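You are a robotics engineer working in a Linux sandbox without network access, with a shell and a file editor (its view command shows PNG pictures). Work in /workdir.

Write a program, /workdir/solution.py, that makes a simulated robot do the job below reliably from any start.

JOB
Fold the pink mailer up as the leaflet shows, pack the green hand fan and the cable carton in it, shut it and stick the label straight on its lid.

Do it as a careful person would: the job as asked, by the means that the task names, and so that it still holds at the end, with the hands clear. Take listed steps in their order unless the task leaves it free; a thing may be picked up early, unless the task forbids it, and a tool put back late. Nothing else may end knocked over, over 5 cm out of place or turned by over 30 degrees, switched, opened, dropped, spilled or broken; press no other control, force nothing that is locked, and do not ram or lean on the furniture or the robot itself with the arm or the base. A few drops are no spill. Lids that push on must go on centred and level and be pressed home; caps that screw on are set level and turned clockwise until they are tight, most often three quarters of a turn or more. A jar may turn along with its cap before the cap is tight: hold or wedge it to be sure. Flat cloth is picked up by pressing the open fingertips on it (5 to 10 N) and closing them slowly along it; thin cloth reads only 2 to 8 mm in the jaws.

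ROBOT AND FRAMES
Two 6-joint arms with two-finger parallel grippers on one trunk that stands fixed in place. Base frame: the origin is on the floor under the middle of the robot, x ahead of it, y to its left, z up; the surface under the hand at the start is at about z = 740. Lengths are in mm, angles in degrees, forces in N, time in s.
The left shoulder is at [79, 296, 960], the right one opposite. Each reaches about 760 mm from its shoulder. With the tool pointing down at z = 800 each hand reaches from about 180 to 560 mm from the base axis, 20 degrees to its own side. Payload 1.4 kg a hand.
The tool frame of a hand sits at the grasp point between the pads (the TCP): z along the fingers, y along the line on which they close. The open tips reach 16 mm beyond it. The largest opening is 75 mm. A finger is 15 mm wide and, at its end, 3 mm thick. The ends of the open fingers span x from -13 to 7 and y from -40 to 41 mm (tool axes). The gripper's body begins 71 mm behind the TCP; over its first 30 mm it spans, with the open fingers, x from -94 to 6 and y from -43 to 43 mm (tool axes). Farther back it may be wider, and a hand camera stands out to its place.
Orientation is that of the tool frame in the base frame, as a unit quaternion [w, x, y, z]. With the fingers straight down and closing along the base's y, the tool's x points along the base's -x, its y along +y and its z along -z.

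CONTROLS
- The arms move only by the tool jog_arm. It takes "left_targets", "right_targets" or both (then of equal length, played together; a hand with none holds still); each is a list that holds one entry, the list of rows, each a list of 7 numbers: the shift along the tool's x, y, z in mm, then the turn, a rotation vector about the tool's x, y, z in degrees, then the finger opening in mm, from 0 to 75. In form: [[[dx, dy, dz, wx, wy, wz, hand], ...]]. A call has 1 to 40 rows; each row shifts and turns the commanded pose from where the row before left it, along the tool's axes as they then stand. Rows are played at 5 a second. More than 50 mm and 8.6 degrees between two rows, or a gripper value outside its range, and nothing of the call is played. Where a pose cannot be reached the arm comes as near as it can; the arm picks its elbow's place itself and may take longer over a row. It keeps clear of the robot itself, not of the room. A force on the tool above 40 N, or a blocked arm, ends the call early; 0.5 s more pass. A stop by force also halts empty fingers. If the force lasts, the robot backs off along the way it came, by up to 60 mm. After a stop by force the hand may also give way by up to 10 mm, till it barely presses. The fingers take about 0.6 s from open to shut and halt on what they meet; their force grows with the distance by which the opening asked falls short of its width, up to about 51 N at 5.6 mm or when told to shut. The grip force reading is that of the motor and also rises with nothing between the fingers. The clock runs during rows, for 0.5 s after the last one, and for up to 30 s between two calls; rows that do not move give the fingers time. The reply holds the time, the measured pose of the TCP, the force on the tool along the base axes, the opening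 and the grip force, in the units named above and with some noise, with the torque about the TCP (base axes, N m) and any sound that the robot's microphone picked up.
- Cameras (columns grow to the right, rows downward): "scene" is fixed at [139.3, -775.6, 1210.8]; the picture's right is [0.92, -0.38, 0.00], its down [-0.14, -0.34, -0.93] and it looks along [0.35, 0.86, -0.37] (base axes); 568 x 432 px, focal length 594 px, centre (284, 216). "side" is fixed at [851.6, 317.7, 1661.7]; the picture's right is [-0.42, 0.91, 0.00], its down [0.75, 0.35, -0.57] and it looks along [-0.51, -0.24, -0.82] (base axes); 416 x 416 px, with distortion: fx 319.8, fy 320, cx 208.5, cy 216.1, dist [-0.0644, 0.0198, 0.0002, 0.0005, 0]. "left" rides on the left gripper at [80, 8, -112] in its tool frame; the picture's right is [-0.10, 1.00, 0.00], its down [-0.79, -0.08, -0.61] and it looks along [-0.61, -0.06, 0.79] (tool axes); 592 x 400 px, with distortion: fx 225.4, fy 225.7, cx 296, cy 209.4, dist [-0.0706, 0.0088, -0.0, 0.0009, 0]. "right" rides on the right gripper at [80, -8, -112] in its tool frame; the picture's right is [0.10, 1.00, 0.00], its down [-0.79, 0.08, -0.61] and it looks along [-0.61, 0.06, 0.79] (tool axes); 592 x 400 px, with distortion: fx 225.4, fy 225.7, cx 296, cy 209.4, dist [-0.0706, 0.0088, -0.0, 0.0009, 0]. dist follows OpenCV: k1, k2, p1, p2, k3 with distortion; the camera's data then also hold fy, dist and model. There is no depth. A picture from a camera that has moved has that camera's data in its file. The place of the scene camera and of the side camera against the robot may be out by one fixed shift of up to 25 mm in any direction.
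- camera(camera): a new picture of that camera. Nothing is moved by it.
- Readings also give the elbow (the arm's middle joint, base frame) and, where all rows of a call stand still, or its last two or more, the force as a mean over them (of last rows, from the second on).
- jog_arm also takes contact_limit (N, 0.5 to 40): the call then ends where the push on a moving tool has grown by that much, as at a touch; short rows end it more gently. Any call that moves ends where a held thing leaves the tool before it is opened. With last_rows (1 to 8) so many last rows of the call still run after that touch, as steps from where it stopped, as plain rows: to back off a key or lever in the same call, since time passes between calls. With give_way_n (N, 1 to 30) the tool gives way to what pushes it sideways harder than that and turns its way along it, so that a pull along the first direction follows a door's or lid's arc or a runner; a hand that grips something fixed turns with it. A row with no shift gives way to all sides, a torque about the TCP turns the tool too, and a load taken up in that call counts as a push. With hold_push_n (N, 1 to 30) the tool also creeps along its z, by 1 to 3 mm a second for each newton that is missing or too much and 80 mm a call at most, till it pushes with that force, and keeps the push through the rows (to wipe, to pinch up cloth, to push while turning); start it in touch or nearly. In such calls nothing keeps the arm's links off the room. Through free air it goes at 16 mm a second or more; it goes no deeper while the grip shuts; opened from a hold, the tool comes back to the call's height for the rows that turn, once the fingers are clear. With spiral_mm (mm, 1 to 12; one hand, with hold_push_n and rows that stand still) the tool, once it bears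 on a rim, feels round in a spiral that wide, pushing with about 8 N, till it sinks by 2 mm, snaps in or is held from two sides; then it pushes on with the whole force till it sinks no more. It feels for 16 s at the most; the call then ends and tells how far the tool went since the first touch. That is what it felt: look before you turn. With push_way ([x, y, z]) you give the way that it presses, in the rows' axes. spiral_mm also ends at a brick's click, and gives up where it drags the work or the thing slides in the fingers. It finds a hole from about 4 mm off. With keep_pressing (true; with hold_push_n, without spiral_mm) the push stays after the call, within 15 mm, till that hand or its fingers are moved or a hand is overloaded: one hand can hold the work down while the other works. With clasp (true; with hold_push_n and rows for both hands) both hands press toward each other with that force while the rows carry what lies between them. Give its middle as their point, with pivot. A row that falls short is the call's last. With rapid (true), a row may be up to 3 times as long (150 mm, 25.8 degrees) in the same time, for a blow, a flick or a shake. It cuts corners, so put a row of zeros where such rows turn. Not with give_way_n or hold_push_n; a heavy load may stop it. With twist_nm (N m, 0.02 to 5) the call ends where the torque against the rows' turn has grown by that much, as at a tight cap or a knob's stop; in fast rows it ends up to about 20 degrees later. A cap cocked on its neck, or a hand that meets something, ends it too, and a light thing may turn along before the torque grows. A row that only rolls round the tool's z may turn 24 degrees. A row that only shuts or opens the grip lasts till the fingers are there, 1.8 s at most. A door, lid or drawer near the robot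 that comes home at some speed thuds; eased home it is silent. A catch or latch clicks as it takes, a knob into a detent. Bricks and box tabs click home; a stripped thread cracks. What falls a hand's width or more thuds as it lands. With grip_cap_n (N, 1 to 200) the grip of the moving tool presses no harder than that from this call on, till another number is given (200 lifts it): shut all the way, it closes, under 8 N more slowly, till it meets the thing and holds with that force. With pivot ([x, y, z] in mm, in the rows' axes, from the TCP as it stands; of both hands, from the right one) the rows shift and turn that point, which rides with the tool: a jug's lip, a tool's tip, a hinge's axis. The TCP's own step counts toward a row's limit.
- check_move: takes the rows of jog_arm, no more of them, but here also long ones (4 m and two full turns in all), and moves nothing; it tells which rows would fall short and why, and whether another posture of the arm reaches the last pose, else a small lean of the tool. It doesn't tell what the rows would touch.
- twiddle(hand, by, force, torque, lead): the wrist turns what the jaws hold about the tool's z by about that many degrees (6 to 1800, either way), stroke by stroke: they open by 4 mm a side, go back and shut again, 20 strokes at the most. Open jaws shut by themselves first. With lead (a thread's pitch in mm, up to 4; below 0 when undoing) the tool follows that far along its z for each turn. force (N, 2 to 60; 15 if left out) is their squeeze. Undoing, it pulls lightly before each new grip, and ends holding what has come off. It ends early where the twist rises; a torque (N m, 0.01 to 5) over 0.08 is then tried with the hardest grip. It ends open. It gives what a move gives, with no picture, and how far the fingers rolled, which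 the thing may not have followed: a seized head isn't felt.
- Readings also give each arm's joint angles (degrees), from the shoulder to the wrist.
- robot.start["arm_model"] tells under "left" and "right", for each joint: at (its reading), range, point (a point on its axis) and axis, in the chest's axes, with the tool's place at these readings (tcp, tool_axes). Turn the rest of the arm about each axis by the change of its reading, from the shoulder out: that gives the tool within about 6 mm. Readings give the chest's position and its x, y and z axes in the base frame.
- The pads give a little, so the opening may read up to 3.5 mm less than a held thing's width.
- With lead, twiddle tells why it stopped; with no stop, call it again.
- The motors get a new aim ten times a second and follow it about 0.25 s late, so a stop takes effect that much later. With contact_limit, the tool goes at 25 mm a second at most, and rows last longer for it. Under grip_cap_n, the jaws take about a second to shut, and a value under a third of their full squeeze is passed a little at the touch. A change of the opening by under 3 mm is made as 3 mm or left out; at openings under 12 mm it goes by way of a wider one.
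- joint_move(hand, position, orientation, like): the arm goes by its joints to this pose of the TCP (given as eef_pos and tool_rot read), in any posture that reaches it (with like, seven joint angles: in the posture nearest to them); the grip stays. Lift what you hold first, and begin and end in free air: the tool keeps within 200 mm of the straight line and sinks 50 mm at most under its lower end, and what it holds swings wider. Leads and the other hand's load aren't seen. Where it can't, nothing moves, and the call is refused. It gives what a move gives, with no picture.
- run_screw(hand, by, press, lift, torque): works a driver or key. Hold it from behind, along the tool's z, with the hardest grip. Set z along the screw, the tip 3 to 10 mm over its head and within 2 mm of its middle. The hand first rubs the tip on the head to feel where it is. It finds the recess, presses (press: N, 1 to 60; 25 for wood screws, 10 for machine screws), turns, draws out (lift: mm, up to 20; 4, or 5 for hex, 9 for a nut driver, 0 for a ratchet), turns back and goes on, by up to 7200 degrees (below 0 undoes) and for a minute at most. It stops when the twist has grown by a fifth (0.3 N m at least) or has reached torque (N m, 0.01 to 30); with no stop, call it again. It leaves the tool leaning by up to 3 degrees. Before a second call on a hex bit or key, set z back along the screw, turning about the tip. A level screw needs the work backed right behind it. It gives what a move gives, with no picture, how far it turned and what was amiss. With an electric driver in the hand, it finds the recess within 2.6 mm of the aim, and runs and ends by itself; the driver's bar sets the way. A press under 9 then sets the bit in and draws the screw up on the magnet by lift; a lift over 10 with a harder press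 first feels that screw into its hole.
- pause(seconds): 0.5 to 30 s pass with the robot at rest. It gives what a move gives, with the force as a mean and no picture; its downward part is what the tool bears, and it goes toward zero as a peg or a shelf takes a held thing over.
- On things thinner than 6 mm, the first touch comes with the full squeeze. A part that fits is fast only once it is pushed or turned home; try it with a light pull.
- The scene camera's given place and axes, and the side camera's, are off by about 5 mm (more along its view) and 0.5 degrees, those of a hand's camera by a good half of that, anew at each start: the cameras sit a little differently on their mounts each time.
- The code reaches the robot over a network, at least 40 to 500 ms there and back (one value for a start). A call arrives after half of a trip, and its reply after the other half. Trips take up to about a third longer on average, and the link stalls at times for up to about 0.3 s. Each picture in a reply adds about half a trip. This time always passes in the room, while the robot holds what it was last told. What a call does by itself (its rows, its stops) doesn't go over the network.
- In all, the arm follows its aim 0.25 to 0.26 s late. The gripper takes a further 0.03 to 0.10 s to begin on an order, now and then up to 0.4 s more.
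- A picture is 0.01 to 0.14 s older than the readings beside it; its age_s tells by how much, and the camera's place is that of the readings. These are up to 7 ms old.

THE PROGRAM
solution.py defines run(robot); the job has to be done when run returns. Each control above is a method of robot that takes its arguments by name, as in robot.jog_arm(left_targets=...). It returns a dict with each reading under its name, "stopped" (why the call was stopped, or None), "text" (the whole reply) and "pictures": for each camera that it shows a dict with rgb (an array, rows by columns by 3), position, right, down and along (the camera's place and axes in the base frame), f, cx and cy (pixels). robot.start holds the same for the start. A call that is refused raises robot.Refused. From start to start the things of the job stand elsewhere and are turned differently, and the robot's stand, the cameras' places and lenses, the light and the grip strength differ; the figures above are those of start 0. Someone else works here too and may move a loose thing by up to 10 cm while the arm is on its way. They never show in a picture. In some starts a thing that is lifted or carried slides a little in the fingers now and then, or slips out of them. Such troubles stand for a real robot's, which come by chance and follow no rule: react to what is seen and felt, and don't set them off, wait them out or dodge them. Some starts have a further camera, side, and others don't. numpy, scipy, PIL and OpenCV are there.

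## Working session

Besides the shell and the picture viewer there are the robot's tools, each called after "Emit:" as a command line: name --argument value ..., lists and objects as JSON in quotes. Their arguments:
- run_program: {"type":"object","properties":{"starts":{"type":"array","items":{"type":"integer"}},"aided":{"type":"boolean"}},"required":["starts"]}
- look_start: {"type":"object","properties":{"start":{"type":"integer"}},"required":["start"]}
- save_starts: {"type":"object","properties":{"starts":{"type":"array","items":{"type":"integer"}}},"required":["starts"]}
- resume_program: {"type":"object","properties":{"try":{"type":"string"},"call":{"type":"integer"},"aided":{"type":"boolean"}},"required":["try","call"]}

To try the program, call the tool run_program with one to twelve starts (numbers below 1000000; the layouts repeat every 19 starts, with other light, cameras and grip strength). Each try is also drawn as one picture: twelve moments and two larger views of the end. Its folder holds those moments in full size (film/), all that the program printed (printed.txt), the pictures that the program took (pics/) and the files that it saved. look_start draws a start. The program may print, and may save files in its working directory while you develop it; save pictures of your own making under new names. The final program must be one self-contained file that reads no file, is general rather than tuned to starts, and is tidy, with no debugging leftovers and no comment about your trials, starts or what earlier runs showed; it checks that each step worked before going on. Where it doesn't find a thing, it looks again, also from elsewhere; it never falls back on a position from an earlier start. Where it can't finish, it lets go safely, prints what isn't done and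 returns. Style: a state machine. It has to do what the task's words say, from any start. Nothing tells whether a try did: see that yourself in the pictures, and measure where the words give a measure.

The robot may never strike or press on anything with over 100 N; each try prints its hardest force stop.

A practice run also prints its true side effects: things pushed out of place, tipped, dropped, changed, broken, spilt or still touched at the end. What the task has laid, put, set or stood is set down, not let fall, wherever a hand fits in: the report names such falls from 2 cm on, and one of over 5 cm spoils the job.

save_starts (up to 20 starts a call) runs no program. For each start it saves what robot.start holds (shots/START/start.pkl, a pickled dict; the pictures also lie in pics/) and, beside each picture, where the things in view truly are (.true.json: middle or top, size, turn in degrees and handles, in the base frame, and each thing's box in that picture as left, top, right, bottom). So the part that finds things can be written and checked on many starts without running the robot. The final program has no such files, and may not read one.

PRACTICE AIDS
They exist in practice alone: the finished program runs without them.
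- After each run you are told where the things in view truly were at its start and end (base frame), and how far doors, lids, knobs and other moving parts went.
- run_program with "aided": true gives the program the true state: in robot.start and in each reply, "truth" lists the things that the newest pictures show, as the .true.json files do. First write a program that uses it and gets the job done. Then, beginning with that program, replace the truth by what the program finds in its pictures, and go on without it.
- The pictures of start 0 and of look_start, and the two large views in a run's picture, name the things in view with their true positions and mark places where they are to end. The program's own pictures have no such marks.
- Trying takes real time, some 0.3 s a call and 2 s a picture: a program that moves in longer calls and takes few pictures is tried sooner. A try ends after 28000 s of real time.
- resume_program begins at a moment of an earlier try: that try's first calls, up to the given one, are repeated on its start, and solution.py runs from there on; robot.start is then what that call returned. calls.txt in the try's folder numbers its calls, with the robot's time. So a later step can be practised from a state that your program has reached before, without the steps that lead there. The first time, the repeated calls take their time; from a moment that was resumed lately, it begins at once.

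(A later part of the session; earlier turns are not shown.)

Emit:
resume_program --try "runs/028_start2" --call 56 --aided true

```text
start 2: the program ran to its end; ended at 142 s after 23 calls; force stops 0; side effects: mb right side is still touched; picture: runs/029_start2/film.png
truly, at the start (base frame, mm): pink mailer middle [318.0, -10.0, 741.0], turned -92.0 degrees; green hand fan middle [248.0, 391.0, 761.0], turned -166.0 degrees; pink mailer inside top [322.0, -10.0, 743.0], turned -92.0 degrees; cable carton middle [532.0, 304.0, 749.0], turned -173.0 degrees; label middle [503.0, -377.0, 815.0], turned -97.0 degrees; pink mailer left inner wall middle [325.0, 222.0, 741.0], turned to 0.0 degrees (shut 90.0, open 0.0); pink mailer left wall top middle [324.0, 182.0, 741.0], turned to 0.0 degrees (shut 90.0, open 0.0); pink mailer left outer wall middle [322.0, 141.0, 741.0], turned to 0.0 degrees (shut 90.0, open 0.0); pink mailer left back ear middle [420.0, 125.0, 741.0], turned to 0.0 degrees (shut 90.0, open 0.0); pink mailer right front ear middle [216.0, -144.0, 741.0], turned to -0.0 degrees (shut 90.0, open 0.0); pink mailer right outer wall middle [313.0, -160.0, 741.0], turned to -0.0 degrees (shut 90.0, open 0.0); pink mailer left front ear middle [224.0, 131.0, 741.0], turned to -0.0 degrees (shut 90.0, open 0.0); pink mailer front wall middle [219.0, -7.0, 741.0], turned to 0.0 degrees (shut 90.0, open 0.0); pink mailer right wall top middle [312.0, -201.0, 741.0], turned to 0.0 degrees (shut 90.0, open 0.0); pink mailer right back ear middle [412.0, -150.0, 741.0], turned to 0.0 degrees (shut 90.0, open 0.0); pink mailer right inner wall middle [311.0, -242.0, 741.0], turned to 0.0 degrees (shut 90.0, open 0.0)
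truly, at the end (base frame, mm): pink mailer middle [356.0, -58.0, 741.0], turned -80.0 degrees; green hand fan middle [248.0, 391.0, 761.0], turned -166.0 degrees; pink mailer inside top [360.0, -57.0, 743.0], turned -80.0 degrees; cable carton middle [532.0, 304.0, 749.0], turned -173.0 degrees; label middle [503.0, -377.0, 815.0], turned -97.0 degrees; pink mailer right wall top middle [390.0, -247.0, 741.0], turned to 0.9 degrees (shut 90.0, open 0.0); pink mailer right outer wall middle [383.0, -206.0, 741.0], turned to -0.1 degrees (shut 90.0, open 0.0); pink mailer right inner wall middle [397.0, -286.0, 742.0], turned to 0.1 degrees (shut 90.0, open 0.0); pink mailer left back ear middle [402.0, 88.0, 778.0], turned to -24.8 degrees (shut 90.0, open 0.0); pink mailer right back ear middle [450.0, -178.0, 778.0], turned to -25.5 degrees (shut 90.0, open 0.0); pink mailer right front ear middle [284.0, -211.0, 742.0], turned to 0.9 degrees (shut 90.0, open 0.0); pink mailer left lid wing middle [371.0, 77.0, 874.0], turned to 7.1 degrees (shut 90.0, open 0.0); pink mailer left wall top middle [321.0, 131.0, 742.0], turned to -0.1 degrees (shut 90.0, open 0.0); pink mailer left inner wall middle [314.0, 170.0, 742.0], turned to 0.0 degrees (shut 90.0, open 0.0); pink mailer right lid wing middle [422.0, -178.0, 875.0], turned to -1.2 degrees (shut 90.0, open 0.0); pink mailer left outer wall middle [329.0, 91.0, 742.0], turned to 0.1 degrees (shut 90.0, open 0.0)
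truly, parts that move: pink mailer left inner wall turns from 90 (shut) to 0 (open) degrees: 0 at the start, 0 to 1.2 on the way, 0 at the end; pink mailer left wall top turns from 90 (shut) to 0 (open) degrees: 0 at the start, -0.1 to 1.2 on the way, -0.1 at the end; pink mailer left outer wall turns from 90 (shut) to 0 (open) degrees: 0 at the start, 0 to 2.1 on the way, 0.1 at the end; pink mailer left back ear turns from 90 (shut) to 0 (open) degrees: 0 at the start, -41.8 to 10.3 on the way, -24.8 at the end; pink mailer right front ear turns from 90 (shut) to 0 (open) degrees: -0 at the start, -0 to 1.4 on the way, 0.9 at the end; pink mailer right outer wall turns from 90 (shut) to 0 (open) degrees: -0 at the start, -0.1 to 1.4 on the way, -0.1 at the end; pink mailer left front ear turns from 90 (shut) to 0 (open) degrees: -0 at the start, -0 to 1.2 on the way, 1.1 at the end; pink mailer front wall turns from 90 (shut) to 0 (open) degrees: 0 at the start, 0 to 0 on the way, 0 at the end
  look l 111 0.30 [19.8 25.4  0.2]
  look r 121 0.45 [-1.7  5.6 -0.4]
#62 press l[  1 215   4] e[ 5 -4  5] F[1 0 4] w0 r[  -3 -213    4] e[3 2 5] F[-1  2  4] w0 [318.0, -58.0, 741.0, 8.0, 0]
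#63 drag l[ 18 217   4] e[-19   2   4] F[-3  1  3] w0 r[  15 -215    5] e[-22  -1   4] F[-4  0  5] w0 [330.0, -58.0, 741.0, 9.0, 0]
#64 drag l[ 57 217   4] e[-15   2   4] F[-3  1  3] w0 r[  54 -214    5] e[-18   0   5] F[-4  0  5] w0 [360.0, -56.0, 741.0, 10.0, 0]
#65 up l[ 55 217  28] e[-5  2 -2] F[ 0  0 -1] w0 r[  59 -214   28] e[-1  1 -2] F[-4  1 -1] w0 [364.0, -57.0, 742.0, 8.0, 0]
  look l 136 0.20 [16.7 13.1  0.1]
  look r 170 0.18 [2.1 1.1 0.2]
[347.3 -48.5   7.3   0.    0.    0. ]
#69 hold r[   0 -179    1] e[14 25 44] F[-1  2 21] w0
#72 130 l[17 65 52] e[11 -4  6] F[2 1 1] w0 back=136 lid=11 [364.0, -57.0, 741.0, 8.0, 0]
#73 F3 l[15 64 52] e[14 -6 10] F[0 1 3] w0 back=136 lid=11 bearL=-2 bearR=-5 [364.0, -57.0, 741.0, 8.0, 0]
   ~134
#74 F8 l[ 8 65 47] e[ 38 -22  20] F[3 1 4] w0 back=140 lid=11 bearL=-8 bearR=-8 [364.0, -57.0, 741.0, 8.0, 0]
   ~140
#75 F14 l[-8 65 42] e[ 52 -43  28] F[ 4 -1 10] w0 back=145 lid=12 bearL=-19 bearR=-18 [356.0, -58.0, 741.0, 10.0, 0]
   ~151
#76 F20 l[-14  66  36] e[ 69 -60  34] F[ 7  1 16] w0 back=149 lid=12 bearL=-28 bearR=-28 [356.0, -58.0, 741.0, 10.0, 0]
   ~157
#77 F28 l[-19  66  29] e[ 88 -86  41] F[10 -3 23] w0 back=153 lid=12 bearL=-42 bearR=-41 [356.0, -58.0, 741.0, 10.0, 0]
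   ~162
#78 off l[ 93 200  60] e[0 0 1] F[ 1  1 -1] w0 back=153? lid=12? bearL=-25 bearR=-26 [356.0, -58.0, 741.0, 10.0, 0]
```

```bash
cd /workdir; ls; ls src tmp runs; cat b.sh; wc -l src/*
```

```text
b.sh
pics
runs
shots
solution.py
src
start0
tmp
runs:
002_start0
003_start0
004_start1
004_start2
005_start2
006_start2
007_start2
008_start2
009_start2
010_start2
011_start2
012_start2
013_start2
014_start2
015_start2
016_start2
017_start21
017_start40
018_start2
019_start2
020_start2
021_start2
022_start2
023_start2
024_start2
025_start2
026_start2
027_start2
028_start2
029_start2

src:
dev0.py
dev2.py
devbot.py
e1.py
e10.py
e11.py
e12.py
e13.py
e2.py
e3.py
e4.py
e5.py
e6.py
e7.py
e8.py
e9.py
est.py
flat.py
kin.py

tmp:
a.png
b.png
ba.py
cal.pkl
cal1.py
cal2.py
cal3.py
dry.py
fing.py
geo.py
handview.py
kinfit.py
lib.py
log.pkl
o.txt
p1.py
p2.py
p3.py
p4.py
p5.py
plan.py
probe.pkl
probe.py
rect.py
servo.py
shape.py
sheet.py
stiff.py
summ.py
t1.py
templ.png
test_est.py
tmpl.py
tops.png
tops.py
tops2.py
view.py
cd /workdir; cat src/kin.py src/est.py > tmp/lib.py; cat src/kin.py src/est.py src/dev2.py src/$1.py > solution.py; python3 tmp/dry.py 2>&1 | tail -12
   51 src/dev0.py
  110 src/dev2.py
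   82 src/devbot.py
   22 src/e1.py
   18 src/e10.py
    8 src/e11.py
   17 src/e12.py
   26 src/e13.py
   28 src/e2.py
   16 src/e3.py
   21 src/e4.py
   21 src/e5.py
   21 src/e6.py
   22 src/e7.py
   20 src/e8.py
    9 src/e9.py
  159 src/est.py
   45 src/flat.py
   53 src/kin.py
  749 total
```

```bash
cd /workdir; cat src/kin.py src/dev2.py
```

```text
import numpy as np, cv2, pickle, time
from scipy.spatial.transform import Rotation as Rot
from scipy.optimize import least_squares
from scipy.ndimage import map_coordinates
np.set_printoptions(suppress=True, precision=1, linewidth=200)
H=('left','right')
SIDE={'left':1,'right':-1}
DOWN=np.diag([-1.,1,-1])
LIM=np.array([[-148,173],[-88,118],[2,175],[-88,88],[2,178],[-118,118]],float)
def q2R(q): return Rot.from_quat([q[1],q[2],q[3],q[0]]).as_matrix()
def rot(ax,deg):
    if isinstance(ax,str):
        c,s=np.cos(np.radians(deg)),np.sin(np.radians(deg))
        return np.array({'x':[[1,0,0],[0,c,-s],[0,s,c]],'y':[[c,0,s],[0,1,0],[-s,0,c]],'z':[[c,-s,0],[s,c,0],[0,0,1]]}[ax],float)
    ax=np.asarray(ax,float); return cv2.Rodrigues(ax/np.linalg.norm(ax)*np.radians(deg))[0]
def rv(R): return np.degrees(Rot.from_matrix(R).as_rotvec())
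def vr(v): return cv2.Rodrigues(np.radians(np.asarray(v,float)))[0]
def T4(R=np.eye(3),p=(0,0,0)):
    T=np.eye(4); T[:3,:3]=R; T[:3,3]=p; return T
def inv(T): return T4(T[:3,:3].T,-T[:3,:3].T@T[:3,3])
def app(T,P): return np.asarray(P,float)@T[:3,:3].T+T[:3,3]
WRIST=np.array([44.1,0,165.8])
def chain(h,q):
    s=-SIDE[h]; out=[]
    R=rot('z',s*q[0]); p=np.array([60,-300*s,960.]); out.append((p,s*R[:,2],R))
    p=p+R@[20.1,0,0]; R=R@rot('y',q[1]); out.append((p,R[:,1],R))
    p=p+R@[0,0,264]; R=R@rot('y',q[2]); out.append((p,R[:,1],R))
    p=p+R@[-60,0,244.9]; R=R@rot('y',q[3]); out.append((p,R[:,1],R))
    p=p+R@[0,0,74.4]; R=R@rot('x',s*(q[4]-90)); out.append((p,s*R[:,0],R))
    R=R@rot('z',s*q[5]); out.append((p,s*R[:,2],R))
    return out,T4(R,p+R@WRIST)
def fk(h,q): return chain(h,q)[1]
def ik(h,T):
    s=-SIDE[h]; R=T[:3,:3]; W=T[:3,3]-R@WRIST-[60,-300*s,960]
    az=np.degrees(np.arctan2(W[1],W[0])); M=rot('z',-az)@R
    phi=np.arctan2(M[0,2],M[2,2])%(2*np.pi); yaw=np.degrees(np.arcsin(np.clip(-M[1,2],-1,1))); roll=np.degrees(np.arctan2(M[1,0],M[1,1]))
    r=np.hypot(W[0],W[1])-20.1-74.4*np.sin(phi); z=W[2]-74.4*np.cos(phi)
    L=np.hypot(60,244.9); c=(r*r+z*z-264**2-L*L)/(2*264*L)
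    e=np.arccos(np.clip(c,-1,1)); q1=np.degrees(np.arctan2(r,z)-np.arctan2(L*np.sin(e),264+L*np.cos(e))); q2=np.degrees(e+np.arctan2(60,244.9))
    if c>1: q2-=(c-1)*500
    return np.array([s*az,q1,q2,np.degrees(phi)-q1-q2,90+s*yaw,s*roll])
def margin(q): return min((q-LIM[:,0]).min(),(LIM[:,1]-q).min(),q[2]-22)
def joints(r,h): return np.delete(np.array(r[h+'_joint angles'],float),2)
def readT(r,h): return T4(q2R(r[h+'_tool_rot']),r[h+'_eef_pos'])
def lerpT(A,B,t): return T4(A[:3,:3]@vr(t*rv(A[:3,:3].T@B[:3,:3])),A[:3,3]+t*(B[:3,3]-A[:3,3]))
def camT(pic):
    U,_,V=np.linalg.svd(np.array([pic['right'],pic['down'],pic['along']]).T); return T4(U@V,pic['position'])
def project(pic,Q):
    z=np.maximum(Q[...,2],1e-3); x=np.clip(Q[...,0]/z,-2.2,2.2); y=np.clip(Q[...,1]/z,-2.2,2.2)
    if 'dist' in pic:
        k1,k2,p1,p2,k3=pic['dist']; r2=x*x+y*y; f=1+k1*r2+k2*r2*r2+k3*r2**3
        x,y=x*f+2*p1*x*y+p2*(r2+2*x*x),y*f+p1*(r2+2*y*y)+2*p2*x*y
    return np.stack([pic['f']*x+pic['cx'],pic.get('fy',pic['f'])*y+pic['cy']],-1)
import copy,os,glob
TIP=np.array([0,0,16.])
def ori(z,x):
    z=np.array(z,float); z/=np.linalg.norm(z); x=np.array(x,float); x=x-z*(x@z); x/=np.linalg.norm(x); return np.c_[x,np.cross(z,x),z]
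def lean(tail,deg,cam):
    "tool leaning by deg, its tail toward azimuth tail; camera toward azimuth cam when upright"
    return rot('z',tail)@rot('y',deg)@rot('z',cam-180-tail)@DOWN
def W(p,R,g=0,at=TIP,F=None): return T4(R,np.array(p,float)-R@np.array(at,float)),g,None if F is None else (np.array(p,float),np.array(F,float))
STIFF=np.array([80,80,80,10,10,10.])
def sind(a): return np.sin(np.radians(a))
def cosd(a): return np.cos(np.radians(a))
class Bot:
    def __init__(s,robot,resume=None):
        s.r=robot; s.last=robot.start; s.log=[]; s.n=0; s.E=Est(); s.ang=s.E.angles(); s.tbox=None
        s.T={h:readT(robot.start,h) for h in H}
        s.g={h:min(75.,max(0,robot.start[h+'_width'])) for h in H}
        if resume:
            l=[l for l in pickle.load(open(glob.glob(f'/workdir/runs/{resume[0]}*')[0]+'/log.pkl','rb')) if l['n']==resume[1]][-1]
            s.n=l['n']; s.E.x,s.E.P=l['x'],l['P']; s.ang=l.get('ang',s.ang); s.tbox=l.get('tbox')
            for h in H: s.T[h],s.g[h]=l['cmd'][h]
    def cmd(s,h,U,g,load=None):
        B=s.E.box(); T=s.E.command(h,B@U)
        if load is None: return T,g
        q=ik(h,T); p=app(T@inv(U),load[0]); F=B[:3,:3]@load[1]
        return fk(h,q+np.degrees(np.array([a@np.cross(p-o,F) for o,a,_ in chain(h,q)[0]])/1000/STIFF)),g
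    def pose(s,h): return inv(s.E.box())@s.E.true(h,s.T[h])
    def where(s,h,at=TIP): return app(inv(s.E.box())@s.E.true(h,readT(s.last,h)),at)
    def go(s,left=None,right=None,speed=35,turn=8,joint=False,**kw):
        ways={h:[(s.T[h],s.g[h])]+[s.cmd(h,*u) for u in w] for h,w in (('left',left),('right',right)) if w}
        paths={h:[] for h in ways}
        for k in range(max(map(len,ways.values()))-1):
            seg={h:(w[min(k,len(w)-1)][0],*w[min(k+1,len(w)-1)]) for h,w in ways.items()}
            f=lambda h,t:fk(h,ik(h,seg[h][0])*(1-t)+ik(h,seg[h][1])*t) if joint else lerpT(seg[h][0],seg[h][1],t)
            for n in range(1,300):
                Ts={h:[f(h,i/n) for i in range(n+1)] for h in ways}
                if all(np.linalg.norm(a[:3,3]-b[:3,3])<speed and np.linalg.norm(rv(a[:3,:3].T@b[:3,:3]))<turn for h in ways for a,b in zip(Ts[h],Ts[h][1:])): break
            for h in ways: paths[h]+=[(T,seg[h][2]) for T in Ts[h][1:]]
        return s.play(paths,**kw)
    def play(s,paths,tag='',show=None,**kw):
        n=max(map(len,paths.values()))
        for i in range(0,n,40):
            rows={}
            for h,path in paths.items():
                rows[h]=[]
                for T,g in path[i:i+40]:
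                    if margin(ik(h,T))<0: raise RuntimeError(f'LIMIT {tag} {h} {ik(h,T)}')
                    D=inv(s.T[h])@T; rows[h].append([*map(float,D[:3,3]),*map(float,rv(D[:3,:3])),float(g)]); s.T[h]=T; s.g[h]=g
            s.last=s.r.jog_arm(**{h+'_targets':[rows[h]] for h in rows},**kw); s.n+=1
            if s.last['stopped']:
                for h in rows: s.T[h]=readT(s.last,h)
            s.rec(tag)
            ex=[x for x in s.last['text'].split('\n') if not x.startswith(('left_','right_','time','chest','stops so','stopped in','left joints','right joints'))]
            if s.last['stopped'] or ex: print('  NOTE',s.n,s.last['stopped'],ex)
            if s.last['stopped']: break
        if show is not None:
            print('#%d'%s.n,tag,*[f"{h[0]}{s.where(h).round().astype(int)} e{(s.where(h)-app(s.pose(h),TIP)).round().astype(int)} F{np.array(s.last[h+'_ft_force']).round().astype(int)} w{s.last[h+'_width']:.0f}" for h in paths],*[f"{k}={s.ang[k]:.0f}{'' if k in s.truth() else '?'}" if k!='box' else s.tbox for k in show.split()])
        return s.last
    def rec(s,tag,**kw):
        tr=s.truth(); s.ang={k:tr[k]['now'] if k in tr else s.ang[k] for k in HINGES}
        if 'box' in tr: s.tbox=[*tr['box']['centre'],tr['box']['yaw']+90,tr['box']['tilt']]
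        s.log.append(dict(tag=tag,n=s.n,x=s.E.x.copy(),P=s.E.P.copy(),ang=s.ang,tbox=s.tbox,cmd={h:(s.T[h].copy(),s.g[h]) for h in H},r={k:v for k,v in s.last.items() if k!='pictures'},**kw))
    def pic(s,cam,tag=''):
        r=s.r.camera(camera=cam); s.n+=1; s.last=dict(s.last,truth=r.get('truth',[])); s.rec(tag,cam=cam,pic=r['pictures'][cam]); return r['pictures'][cam]
    def look(s,h,tag='',loose=None,quiet=False,**kw):
        pic=s.pic(h,tag); before=s.where(h)
        for k in HINGES: s.E.loosen(s.E.idx(k),.3,s.ang[k])
        if loose:
            for k in range(3): s.E.loosen(42+k,loose*[1,1,.3][k])
        out=s.E.update(h,readT(s.last,h),s.last[h+'_width'],pic,**kw); s.rec(tag)
        if not quiet: print('  look',h[0],out[0],'%.2f'%out[1],s.where(h)-before)
    def save(s): pickle.dump(s.log,open('log.pkl','wb'))
    def truth(s):
        sh={'left':'L','right':'R'}; out={}
        for t in s.last.get('truth',[]):
            w=t['name'].replace('pink mailer ','').split()
            k={'front ear':'fear','back ear':'bear','inner wall':'inner','outer wall':'outer','wall top':'top','lid wing':'wing'}.get(' '.join(w[1:]))
            out[k+sh[w[0]] if k and w[0] in sh else {'pink':'box','green':'fan','cable':'carton'}.get(w[0],w[-1] if w[0]=='label' else w[0])]=t
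        return out
    def calibrate(s):
        E=s.E
        for h in H:
            pic=s.r.start['pictures'][h]; T=readT(s.r.start,h); b,sc=find_blank(pic,E.camera(h,T),np.arange(-45,46,3.))
            if h=='left':
                for k in range(3): E.loosen(42+k,[30,30,5][k],b[k])
            x0=E.x.copy(); x0[42:45]=b; E.update(h,T,75,pic,(16,12,8,5,3,3),x0)
        for k in range(3):
            w={}
            for h in H:
                g=SIDE[h]; w[h]=[W(*[((0,150*g,110),lean(90*g,40,180)),((40,170*g,90),lean(0,5,100*g)),((-30,110*g,90),lean(90*g,10,140*g))][k],75)]
            s.go(**w,joint=True,tag='cal')
            for h in H: s.look(h,'cal',quiet=True)
def A(**kw):
    a=dict.fromkeys(HINGES,0.)
    for k,v in kw.items():
        for n in HINGES:
            if n==k or n[:-1]==k: a[n]=v
    return a
def pinch(panel,ang,pt,az,flip):
    z=-np.array([cosd(az),sind(az),0]); y=np.array([0,0,flip]); return panel_poses(np.eye(4),ang)[panel]@T4(np.c_[np.cross(y,z),y,z],[*pt,1.5])
def hold(b,h,p,R,force=15):
    b.go(**{h:[W((*p,25),R)]},tag='hold',joint=True)
    b.go(**{h:[W((*p,1),R),W((*p,3),R,F=(0,0,-force))]},tag='hold',speed=10,show='')
def unhold(b,h,up=25):
    U=inv(b.E.box())@b.E.true(h,readT(b.last,h)); b.go(**{h:[(U,b.g[h]),(T4(p=(0,0,up))@U,b.g[h])]},speed=15,tag='unhold')
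def edge_lift(b,h,X,Y0,L,top=50,force=8,name='',tilt=12):
    s=SIDE[h]; R=lean(90*s,tilt,180); at=(0,37.5*s,16)
    b.go(**{h:[W((X,s*(Y0+L+9),30),R,75,at)]},tag='edge',joint=True); b.look(h,loose=2,quiet=True)
    b.go(**{h:[W((X,s*(Y0+L+5),14),R,75,at),W((X,s*(Y0+L+4),-1),R,75,at,F=(0,0,-1.5)),W((X,s*(Y0+L),-1),R,75,at,F=(0,-s*force,-1.5))]},speed=8,tag='edge',show='')
    b.go(**{h:[W((X,s*(Y0+L*cosd(a)),L*sind(a)),R,75,at,F=(0,-s*force*cosd(a),min(2,a/3)-force*sind(a))) for a in np.linspace(2,top,12)]},speed=8,tag='edge',show=name)
    b.go(**{h:[W((X,s*(Y0+L*cosd(top)+10),L*sind(top)+8),R,75,at),W((X,s*(Y0+L+20),L*sind(top)),R,75,at)]},speed=12,tag='off',show=name)
```

```bash
cd /workdir; cat src/est.py
```

```text
TABLE=740.; CARD=3.
# panel: parent, hinge point, hinge axis, outline (flat), flags: which edges are cut
def _panels():
    P={}
    def add(name,parent,pt,ax,poly,folds):
        poly=np.array(poly,float); e=np.roll(poly,-1,0)-poly
        sgn=np.sign(np.sum(poly[:,0]*e[:,1]-poly[:,1]*e[:,0]))
        P[name]=dict(parent=parent,pt=np.array([*pt,CARD/2]),ax=np.array([*ax,0.]),poly=poly,sgn=sgn,folds=folds)
    sym=lambda half:half+[(x,-y) for x,y in half[::-1]]
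    add('base',None,(0,0),(0,1),sym([(-61.5,113.3),(61.5,113.3)]),(0,1,2,3))
    add('front','base',(-61.5,0),(0,1),sym([(-126,4),(-130,9),(-136.5,10.7),(-136.5,110),(-61.5,110)]),(3,4,5))
    add('back','base',(61.5,0),(0,-1),sym([(61.5,110),(136.5,110)]),(0,1,2,3))
    add('lid','back',(136.5,0),(0,-1),sym([(136.5,102),(256.5,102)]),(0,1,2,3))
    add('tuck','lid',(256.5,0),(0,-1),sym([(256.5,97.6),(305,97.6),(314,95.8),(320,91.5),(324,85.5),(325.8,77)]),(11,))
    for n,s in (('L',1),('R',-1)):
        m=lambda poly:[(x,y*s) for x,y in poly]
        ear=[(64.3,110),(64.3,164),(67,167),(118.5,167),(132,143),(134.5,110)]
        add('fear'+n,'front',(0,110*s),(s,0),m([(-x,y) for x,y in ear]),(5,))
        add('bear'+n,'back',(0,110*s),(s,0),m(ear),(5,))
        add('wing'+n,'lid',(0,102*s),(s,0),m([(139,102),(139.5,112),(143,122),(154.6,139.3),(174.3,156.7),(191,168),(228.5,168),(250,102)]),(7,))
        add('outer'+n,'base',(0,113.3*s),(s,0),m([(-63.2,113.3),(-63.2,188.3),(63.2,188.3),(63.2,113.3)]),(1,3))
        add('top'+n,'outer'+n,(0,188.3*s),(s,0),m([(-59.3,188.3),(-59.3,195.3),(59.3,195.3),(59.3,188.3)]),(1,3))
        add('inner'+n,'top'+n,(0,195.3*s),(s,0),m([(-59.2,195.3),(-56.4,267),(-44,267),(-42,270),(-22,270),(-20,267),(20,267),(22,270),(42,270),(44,267),(56.4,267),(59.2,195.3)]),(11,))
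    return P
PANELS=_panels(); NAMES=list(PANELS); HINGES=NAMES[1:]
def panel_poses(B,ang):
    T={'base':B}
    for n in HINGES:
        p=PANELS[n]; R=rot(p['ax'],ang[n]); T[n]=T[p['parent']]@T4(R,p['pt']-R@p['pt'])
    return T
def ancestors(n): return [] if n=='base' else [n]+ancestors(PANELS[n]['parent'])
def _samples():
    P=[];N=[];K=[];F=[]
    for k,n in enumerate(NAMES):
        p=PANELS[n]; poly=p['poly']
        for e,(a,b) in enumerate(zip(poly,np.roll(poly,-1,0))):
            L=np.linalg.norm(b-a)
            if L<6 or (n[:5]=='inner' and e in (3,7)): continue
            nrm=np.array([(b-a)[1],-(b-a)[0]])/L*p['sgn']
            for t in np.linspace(3/L,1-3/L,max(1,int(L/4.5))): P.append([*(a+t*(b-a)),0]);N.append([*nrm,0]);K.append(k);F.append(e in p['folds'])
    return np.array(P),np.array(N),np.array(K),np.array(F)
SP,SN,SK,SF=_samples()
MOUNT={'left':T4(np.array([[-0.0975,-0.7872,-0.609],[0.9952,-0.0772,-0.0595],[-0.0002,-0.612,0.7909]]),[80,8,-112]),
       'right':T4(np.array([[0.0975,-0.7872,-0.609],[0.9952,0.0772,0.0595],[0.0002,-0.612,0.7909]]),[80,-8,-112])}
for _h in H:
    _U,_,_V=np.linalg.svd(MOUNT[_h][:3,:3]); MOUNT[_h][:3,:3]=_U@_V
FINGER=np.array([[-45.1,0,-41.2],[-10.3,0,10.1],[6.8,0,13.2],[6.8,2.25,13.2],[7.2,6.65,-13.7],[7.8,23.1,-55]])
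def finger_samples(w):
    P=[];D=[]
    for s in (1,-1):
        for a,ts in ((0,np.linspace(.35,.9,6) if w>20 else []),(2,[.5,.5]),(3,np.linspace(.12,.85,7)),(4,np.linspace(.08,.85,12))):
            d=FINGER[a+1]-FINGER[a]
            for t in ts: P.append((FINGER[a]+t*d+[0,w/2,0])*[1,s,1]); D.append(d/np.linalg.norm(d)*[s,1,s])
    return np.array(P),np.array(D)
def gravity_torque(h,q):
    ch,_=chain(h,q); ms=[0,1.2,1.0,.45,.35,.9]; off=[[0,0,0],[0,0,130],[-50,0,120],[0,0,55],[0,0,5],[5,0,70]]
    com=np.array([p+R@o for (p,_,R),o in zip(ch,off)]); out=np.zeros(6)
    for j in range(1,5):
        d=((com[j:]-ch[j][0])*np.array(ms[j:])[:,None]).sum(0); a=ch[j][1]; out[j]=9.81e-3*(d[0]*a[1]-d[1]*a[0])
    return out
def edge_search(img,u,nn,rad):
    """strongest fall of img along nn"""
    ts=np.arange(-rad-3,rad+3.1,.25); q=u[:,None]+ts[None,:,None]*nn[:,None]
    v=map_coordinates(img,[q[...,1],q[...,0]],order=1,cval=np.nan)
    g=np.nan_to_num(v[:,:-8]-v[:,8:]); k=g[:,8:-8].argmax(1)+8; I=np.arange(len(k))
    kk=k[:,None]+np.arange(-5,6); w=np.maximum(g[I[:,None],kk]-.4*g[I,k][:,None],0)+1e-9
    off=(ts[4:-4][kk]*w).sum(1)/w.sum(1)
    return u+off[:,None]*nn,g[I,k],v[I,k-4],v[I,k+12]
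def normals2d(pic,Q,D):
    u=project(pic,Q); t=project(pic,Q+D)-u; nn=t[:,::-1]*[1,-1]
    return u,nn/(np.linalg.norm(nn,axis=1)[:,None]+1e-9)
def pinkness(rgb):
    f=rgb.astype(np.float32); return f[...,0]-f[...,1]
def twist(A,B):
    D=B@inv(A); w=cv2.Rodrigues(D[:3,:3])[0].ravel(); return np.r_[w,D[:3,3]]
def inside(poly,p):
    a=poly[None]; b=np.roll(poly,-1,0)[None]; x,y=p[:,:1],p[:,1:2]
    with np.errstate(all='ignore'):
        return (((a[...,1]>y)!=(b[...,1]>y))&(x<a[...,0]+(y-a[...,1])*(b[...,0]-a[...,0])/(b[...,1]-a[...,1]))).sum(1)%2==1
class Est:
    ARM={'left':slice(0,21),'right':slice(21,42)}; BOX=slice(42,48); ANG=slice(48,48+len(HINGES))
    def __init__(s):
        s.x=np.zeros(s.ANG.stop); sd=np.zeros(len(s.x))+1e-3
        for h in H:
            s.x[s.ARM[h]][17:]=[.04,.1,.6,1.05]
            sd[s.ARM[h]]=[1.5,1.5,1.5,3,3,2.5]+[.25]*3+[2,2,4]+[8,8,4,.7,.7]+[.04,.06,.25,.3]
        s.P=np.diag(sd**2)
    def idx(s,n): return s.ANG.start+HINGES.index(n)
    def loosen(s,i,sd,val=None):
        s.P[i,:]=0; s.P[:,i]=0; s.P[i,i]=sd**2
        if val is not None: s.x[i]=val
    def box(s,x=None):
        b=(s.x if x is None else x)[s.BOX]; return T4(rot('z',b[2])@vr([b[4],b[5],0]),[b[0],b[1],TABLE+b[3]])
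    def angles(s,x=None): return dict(zip(HINGES,(s.x if x is None else x)[s.ANG]))
    def _base(s,h,a):
        R=vr([a[15],a[16],0]); p=np.array([60,300*SIDE[h],960.]); return T4(R,p-R@p+a[12:15])
    def true(s,h,T,x=None):
        a=(s.x if x is None else x)[s.ARM[h]]; q=ik(h,T)
        return s._base(h,a)@fk(h,q+a[:6]+np.r_[0,a[17:],0]*gravity_torque(h,q))
    def command(s,h,T):
        a=s.x[s.ARM[h]]; q=ik(h,inv(s._base(h,a))@T)-a[:6]; k=np.r_[0,a[17:],0]
        return fk(h,q-k*gravity_torque(h,q-k*gravity_torque(h,q)))
    def mount(s,h,x=None):
        a=(s.x if x is None else x)[s.ARM[h]]; return MOUNT[h]@T4(vr(a[6:9]),a[9:12])
    def camera(s,h,T,x=None): return s.true(h,T,x)@s.mount(h,x)
    def update(s,h,T,w,pic,radii=(10,7,5,3,3),x0=None,fingers=True):
        n=len(s.x); pk=pinkness(pic['rgb']); grey=-pic['rgb'].astype(np.float32).mean(2)
        Pi=np.zeros((n+6,n+6)); Pi[:n,:n]=np.linalg.inv(s.P); Pi[n:,n:]=np.diag(1/np.array([.12]*3+[.7,.7,.5])**2)
        prior=np.r_[s.x,np.zeros(6)]; z=prior.copy()
        if x0 is not None: z[:n]=x0
        def cam(z):
            Tt=s.true(h,T,z); return T4(vr(z[n:n+3])@Tt[:3,:3],Tt[:3,3]+z[n+3:])@s.mount(h,z)
        def diff(f,idx):
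            A=f(z); out=np.zeros((6,n+6))
            for i in idx: d=z.copy(); d[i]+=.01; out[:,i]=twist(A,f(d))/.01
            return out
        def wrench(C,P,nn):
            Ci=inv(C); u=project(pic,app(Ci,P)); g=np.stack([((project(pic,app(Ci,P+.1*e))-u)*nn).sum(1)/.1 for e in np.eye(3)],1)
            return np.c_[np.cross(P,g),g],u
        ai=np.arange(n)[s.ARM[h]]
        Jc=diff(cam,np.r_[ai,n:n+6]); Jm=diff(lambda z:s.mount(h,z),ai[6:12])
        for rad in radii:
            C=cam(z); Tp=panel_poses(s.box(z),s.angles(z)); Jb=diff(s.box,np.arange(n)[s.BOX])
            A=np.array([Tp[k] for k in NAMES])[SK]; R=A[:,:3,:3]
            P=np.einsum('nij,nj->ni',R,SP+[0,0,CARD/2])+A[:,:3,3]; up=R[:,:,2]; N=np.einsum('nij,nj->ni',R,SN)
            face=np.sign(((C[:3,3]-P)*up).sum(1)); P=P+up*face[:,None]*CARD/2
            Ci=inv(C); Q=app(Ci,P); u,nn=normals2d(pic,Q,np.cross(N,up)@C[:3,:3]); nn*=np.sign(((project(pic,app(Ci,P+N))-u)*nn).sum(1))[:,None]
            tg,g,vi,vo=edge_search(pk,u,nn,rad)
            ok=(g>25)&(vo<-8)&(vi>18)&(Q[:,2]>20)&~SF
            W,_=wrench(C,P[ok],nn[ok]); r=((u-tg)*nn).sum(1)[ok]; J=W@(Jb-Jc)
            for j in HINGES:
                p=PANELS[j]; ax=Tp[j][:3,:3]@p['ax']; tw=np.radians(np.r_[ax,-np.cross(ax,app(Tp[j],p['pt']))])
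                J[:,s.idx(j)]=(W@tw)*np.array([j in ancestors(k) for k in NAMES])[SK[ok]]
            sig=np.full(len(r),max(.8,rad/4)); used=ok.sum()
            if fingers:
                FPt,FD=finger_samples(w); Mt=s.mount(h,z); u2,n2=normals2d(pic,app(inv(Mt),FPt),FD@Mt[:3,:3])
                t2,g2,_,_=edge_search(grey,u2,n2,min(rad,8)); out=t2+2.5*n2
                k2=(g2>30)&(map_coordinates(pk,[out[:,1],out[:,0]],order=1)>18)
                W2,_=wrench(Mt,FPt[k2],n2[k2]); r=np.r_[r,((u2-t2)*n2).sum(1)[k2]]; J=np.r_[J,-W2@Jm]; sig=np.r_[sig,np.full(k2.sum(),max(.6,rad/4))]
            dz=np.zeros(n+6)
            for _ in range(4):
                wt=1/(sig**2+(r+J@dz)**2); Hs=J.T@(J*wt[:,None])+Pi
                dz=-np.linalg.solve(Hs,J.T@(r*wt)+Pi@(z-prior))
            z=z+dz
        s.x=z[:n]; s.P=np.linalg.inv(Hs)[:n,:n]; s.cam=cam(z); s.noise=z[n:]
        return used,np.median(np.abs(r+J@dz)) if len(r) else 9
def blank_template(a,step):
    T=np.zeros((int(720/step),)*2,np.uint8)
    for p in PANELS.values(): cv2.fillPoly(T,[np.int32(((p['poly']@rot('z',a)[:2,:2].T)[:,::-1]+360)/step*16)],1,shift=4)
    return T
def find_blank(pic,C,yaws,step=4.):
    pk=pinkness(pic['rgb']); X,Y=np.meshgrid(np.arange(-200,1000,step),np.arange(-700,700,step),indexing='ij')
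    Q=app(inv(C),np.stack([X,Y,X*0+TABLE+CARD],-1)); uv=project(pic,Q).astype(np.float32)
    r=cv2.remap(np.where(pk>18,1,np.where(pk<-12,-1,0)).astype(np.float32),uv[...,0],uv[...,1],cv2.INTER_LINEAR)
    r*=(np.exp(-np.linalg.norm(Q,axis=-1)/250)*(Q[...,2]>30)).astype(np.float32); best=None
    for a in yaws:
        m=cv2.matchTemplate(r,blank_template(a,step).astype(np.float32),cv2.TM_CCORR); i,j=np.unravel_index(m.argmax(),m.shape)
        if best is None or m[i,j]>best[0]: best=(m[i,j],X[i,j]+360,Y[i,j]+360,a)
    return np.array(best[1:],float),best[0]/max(1e-6,r[r>0].sum())
```

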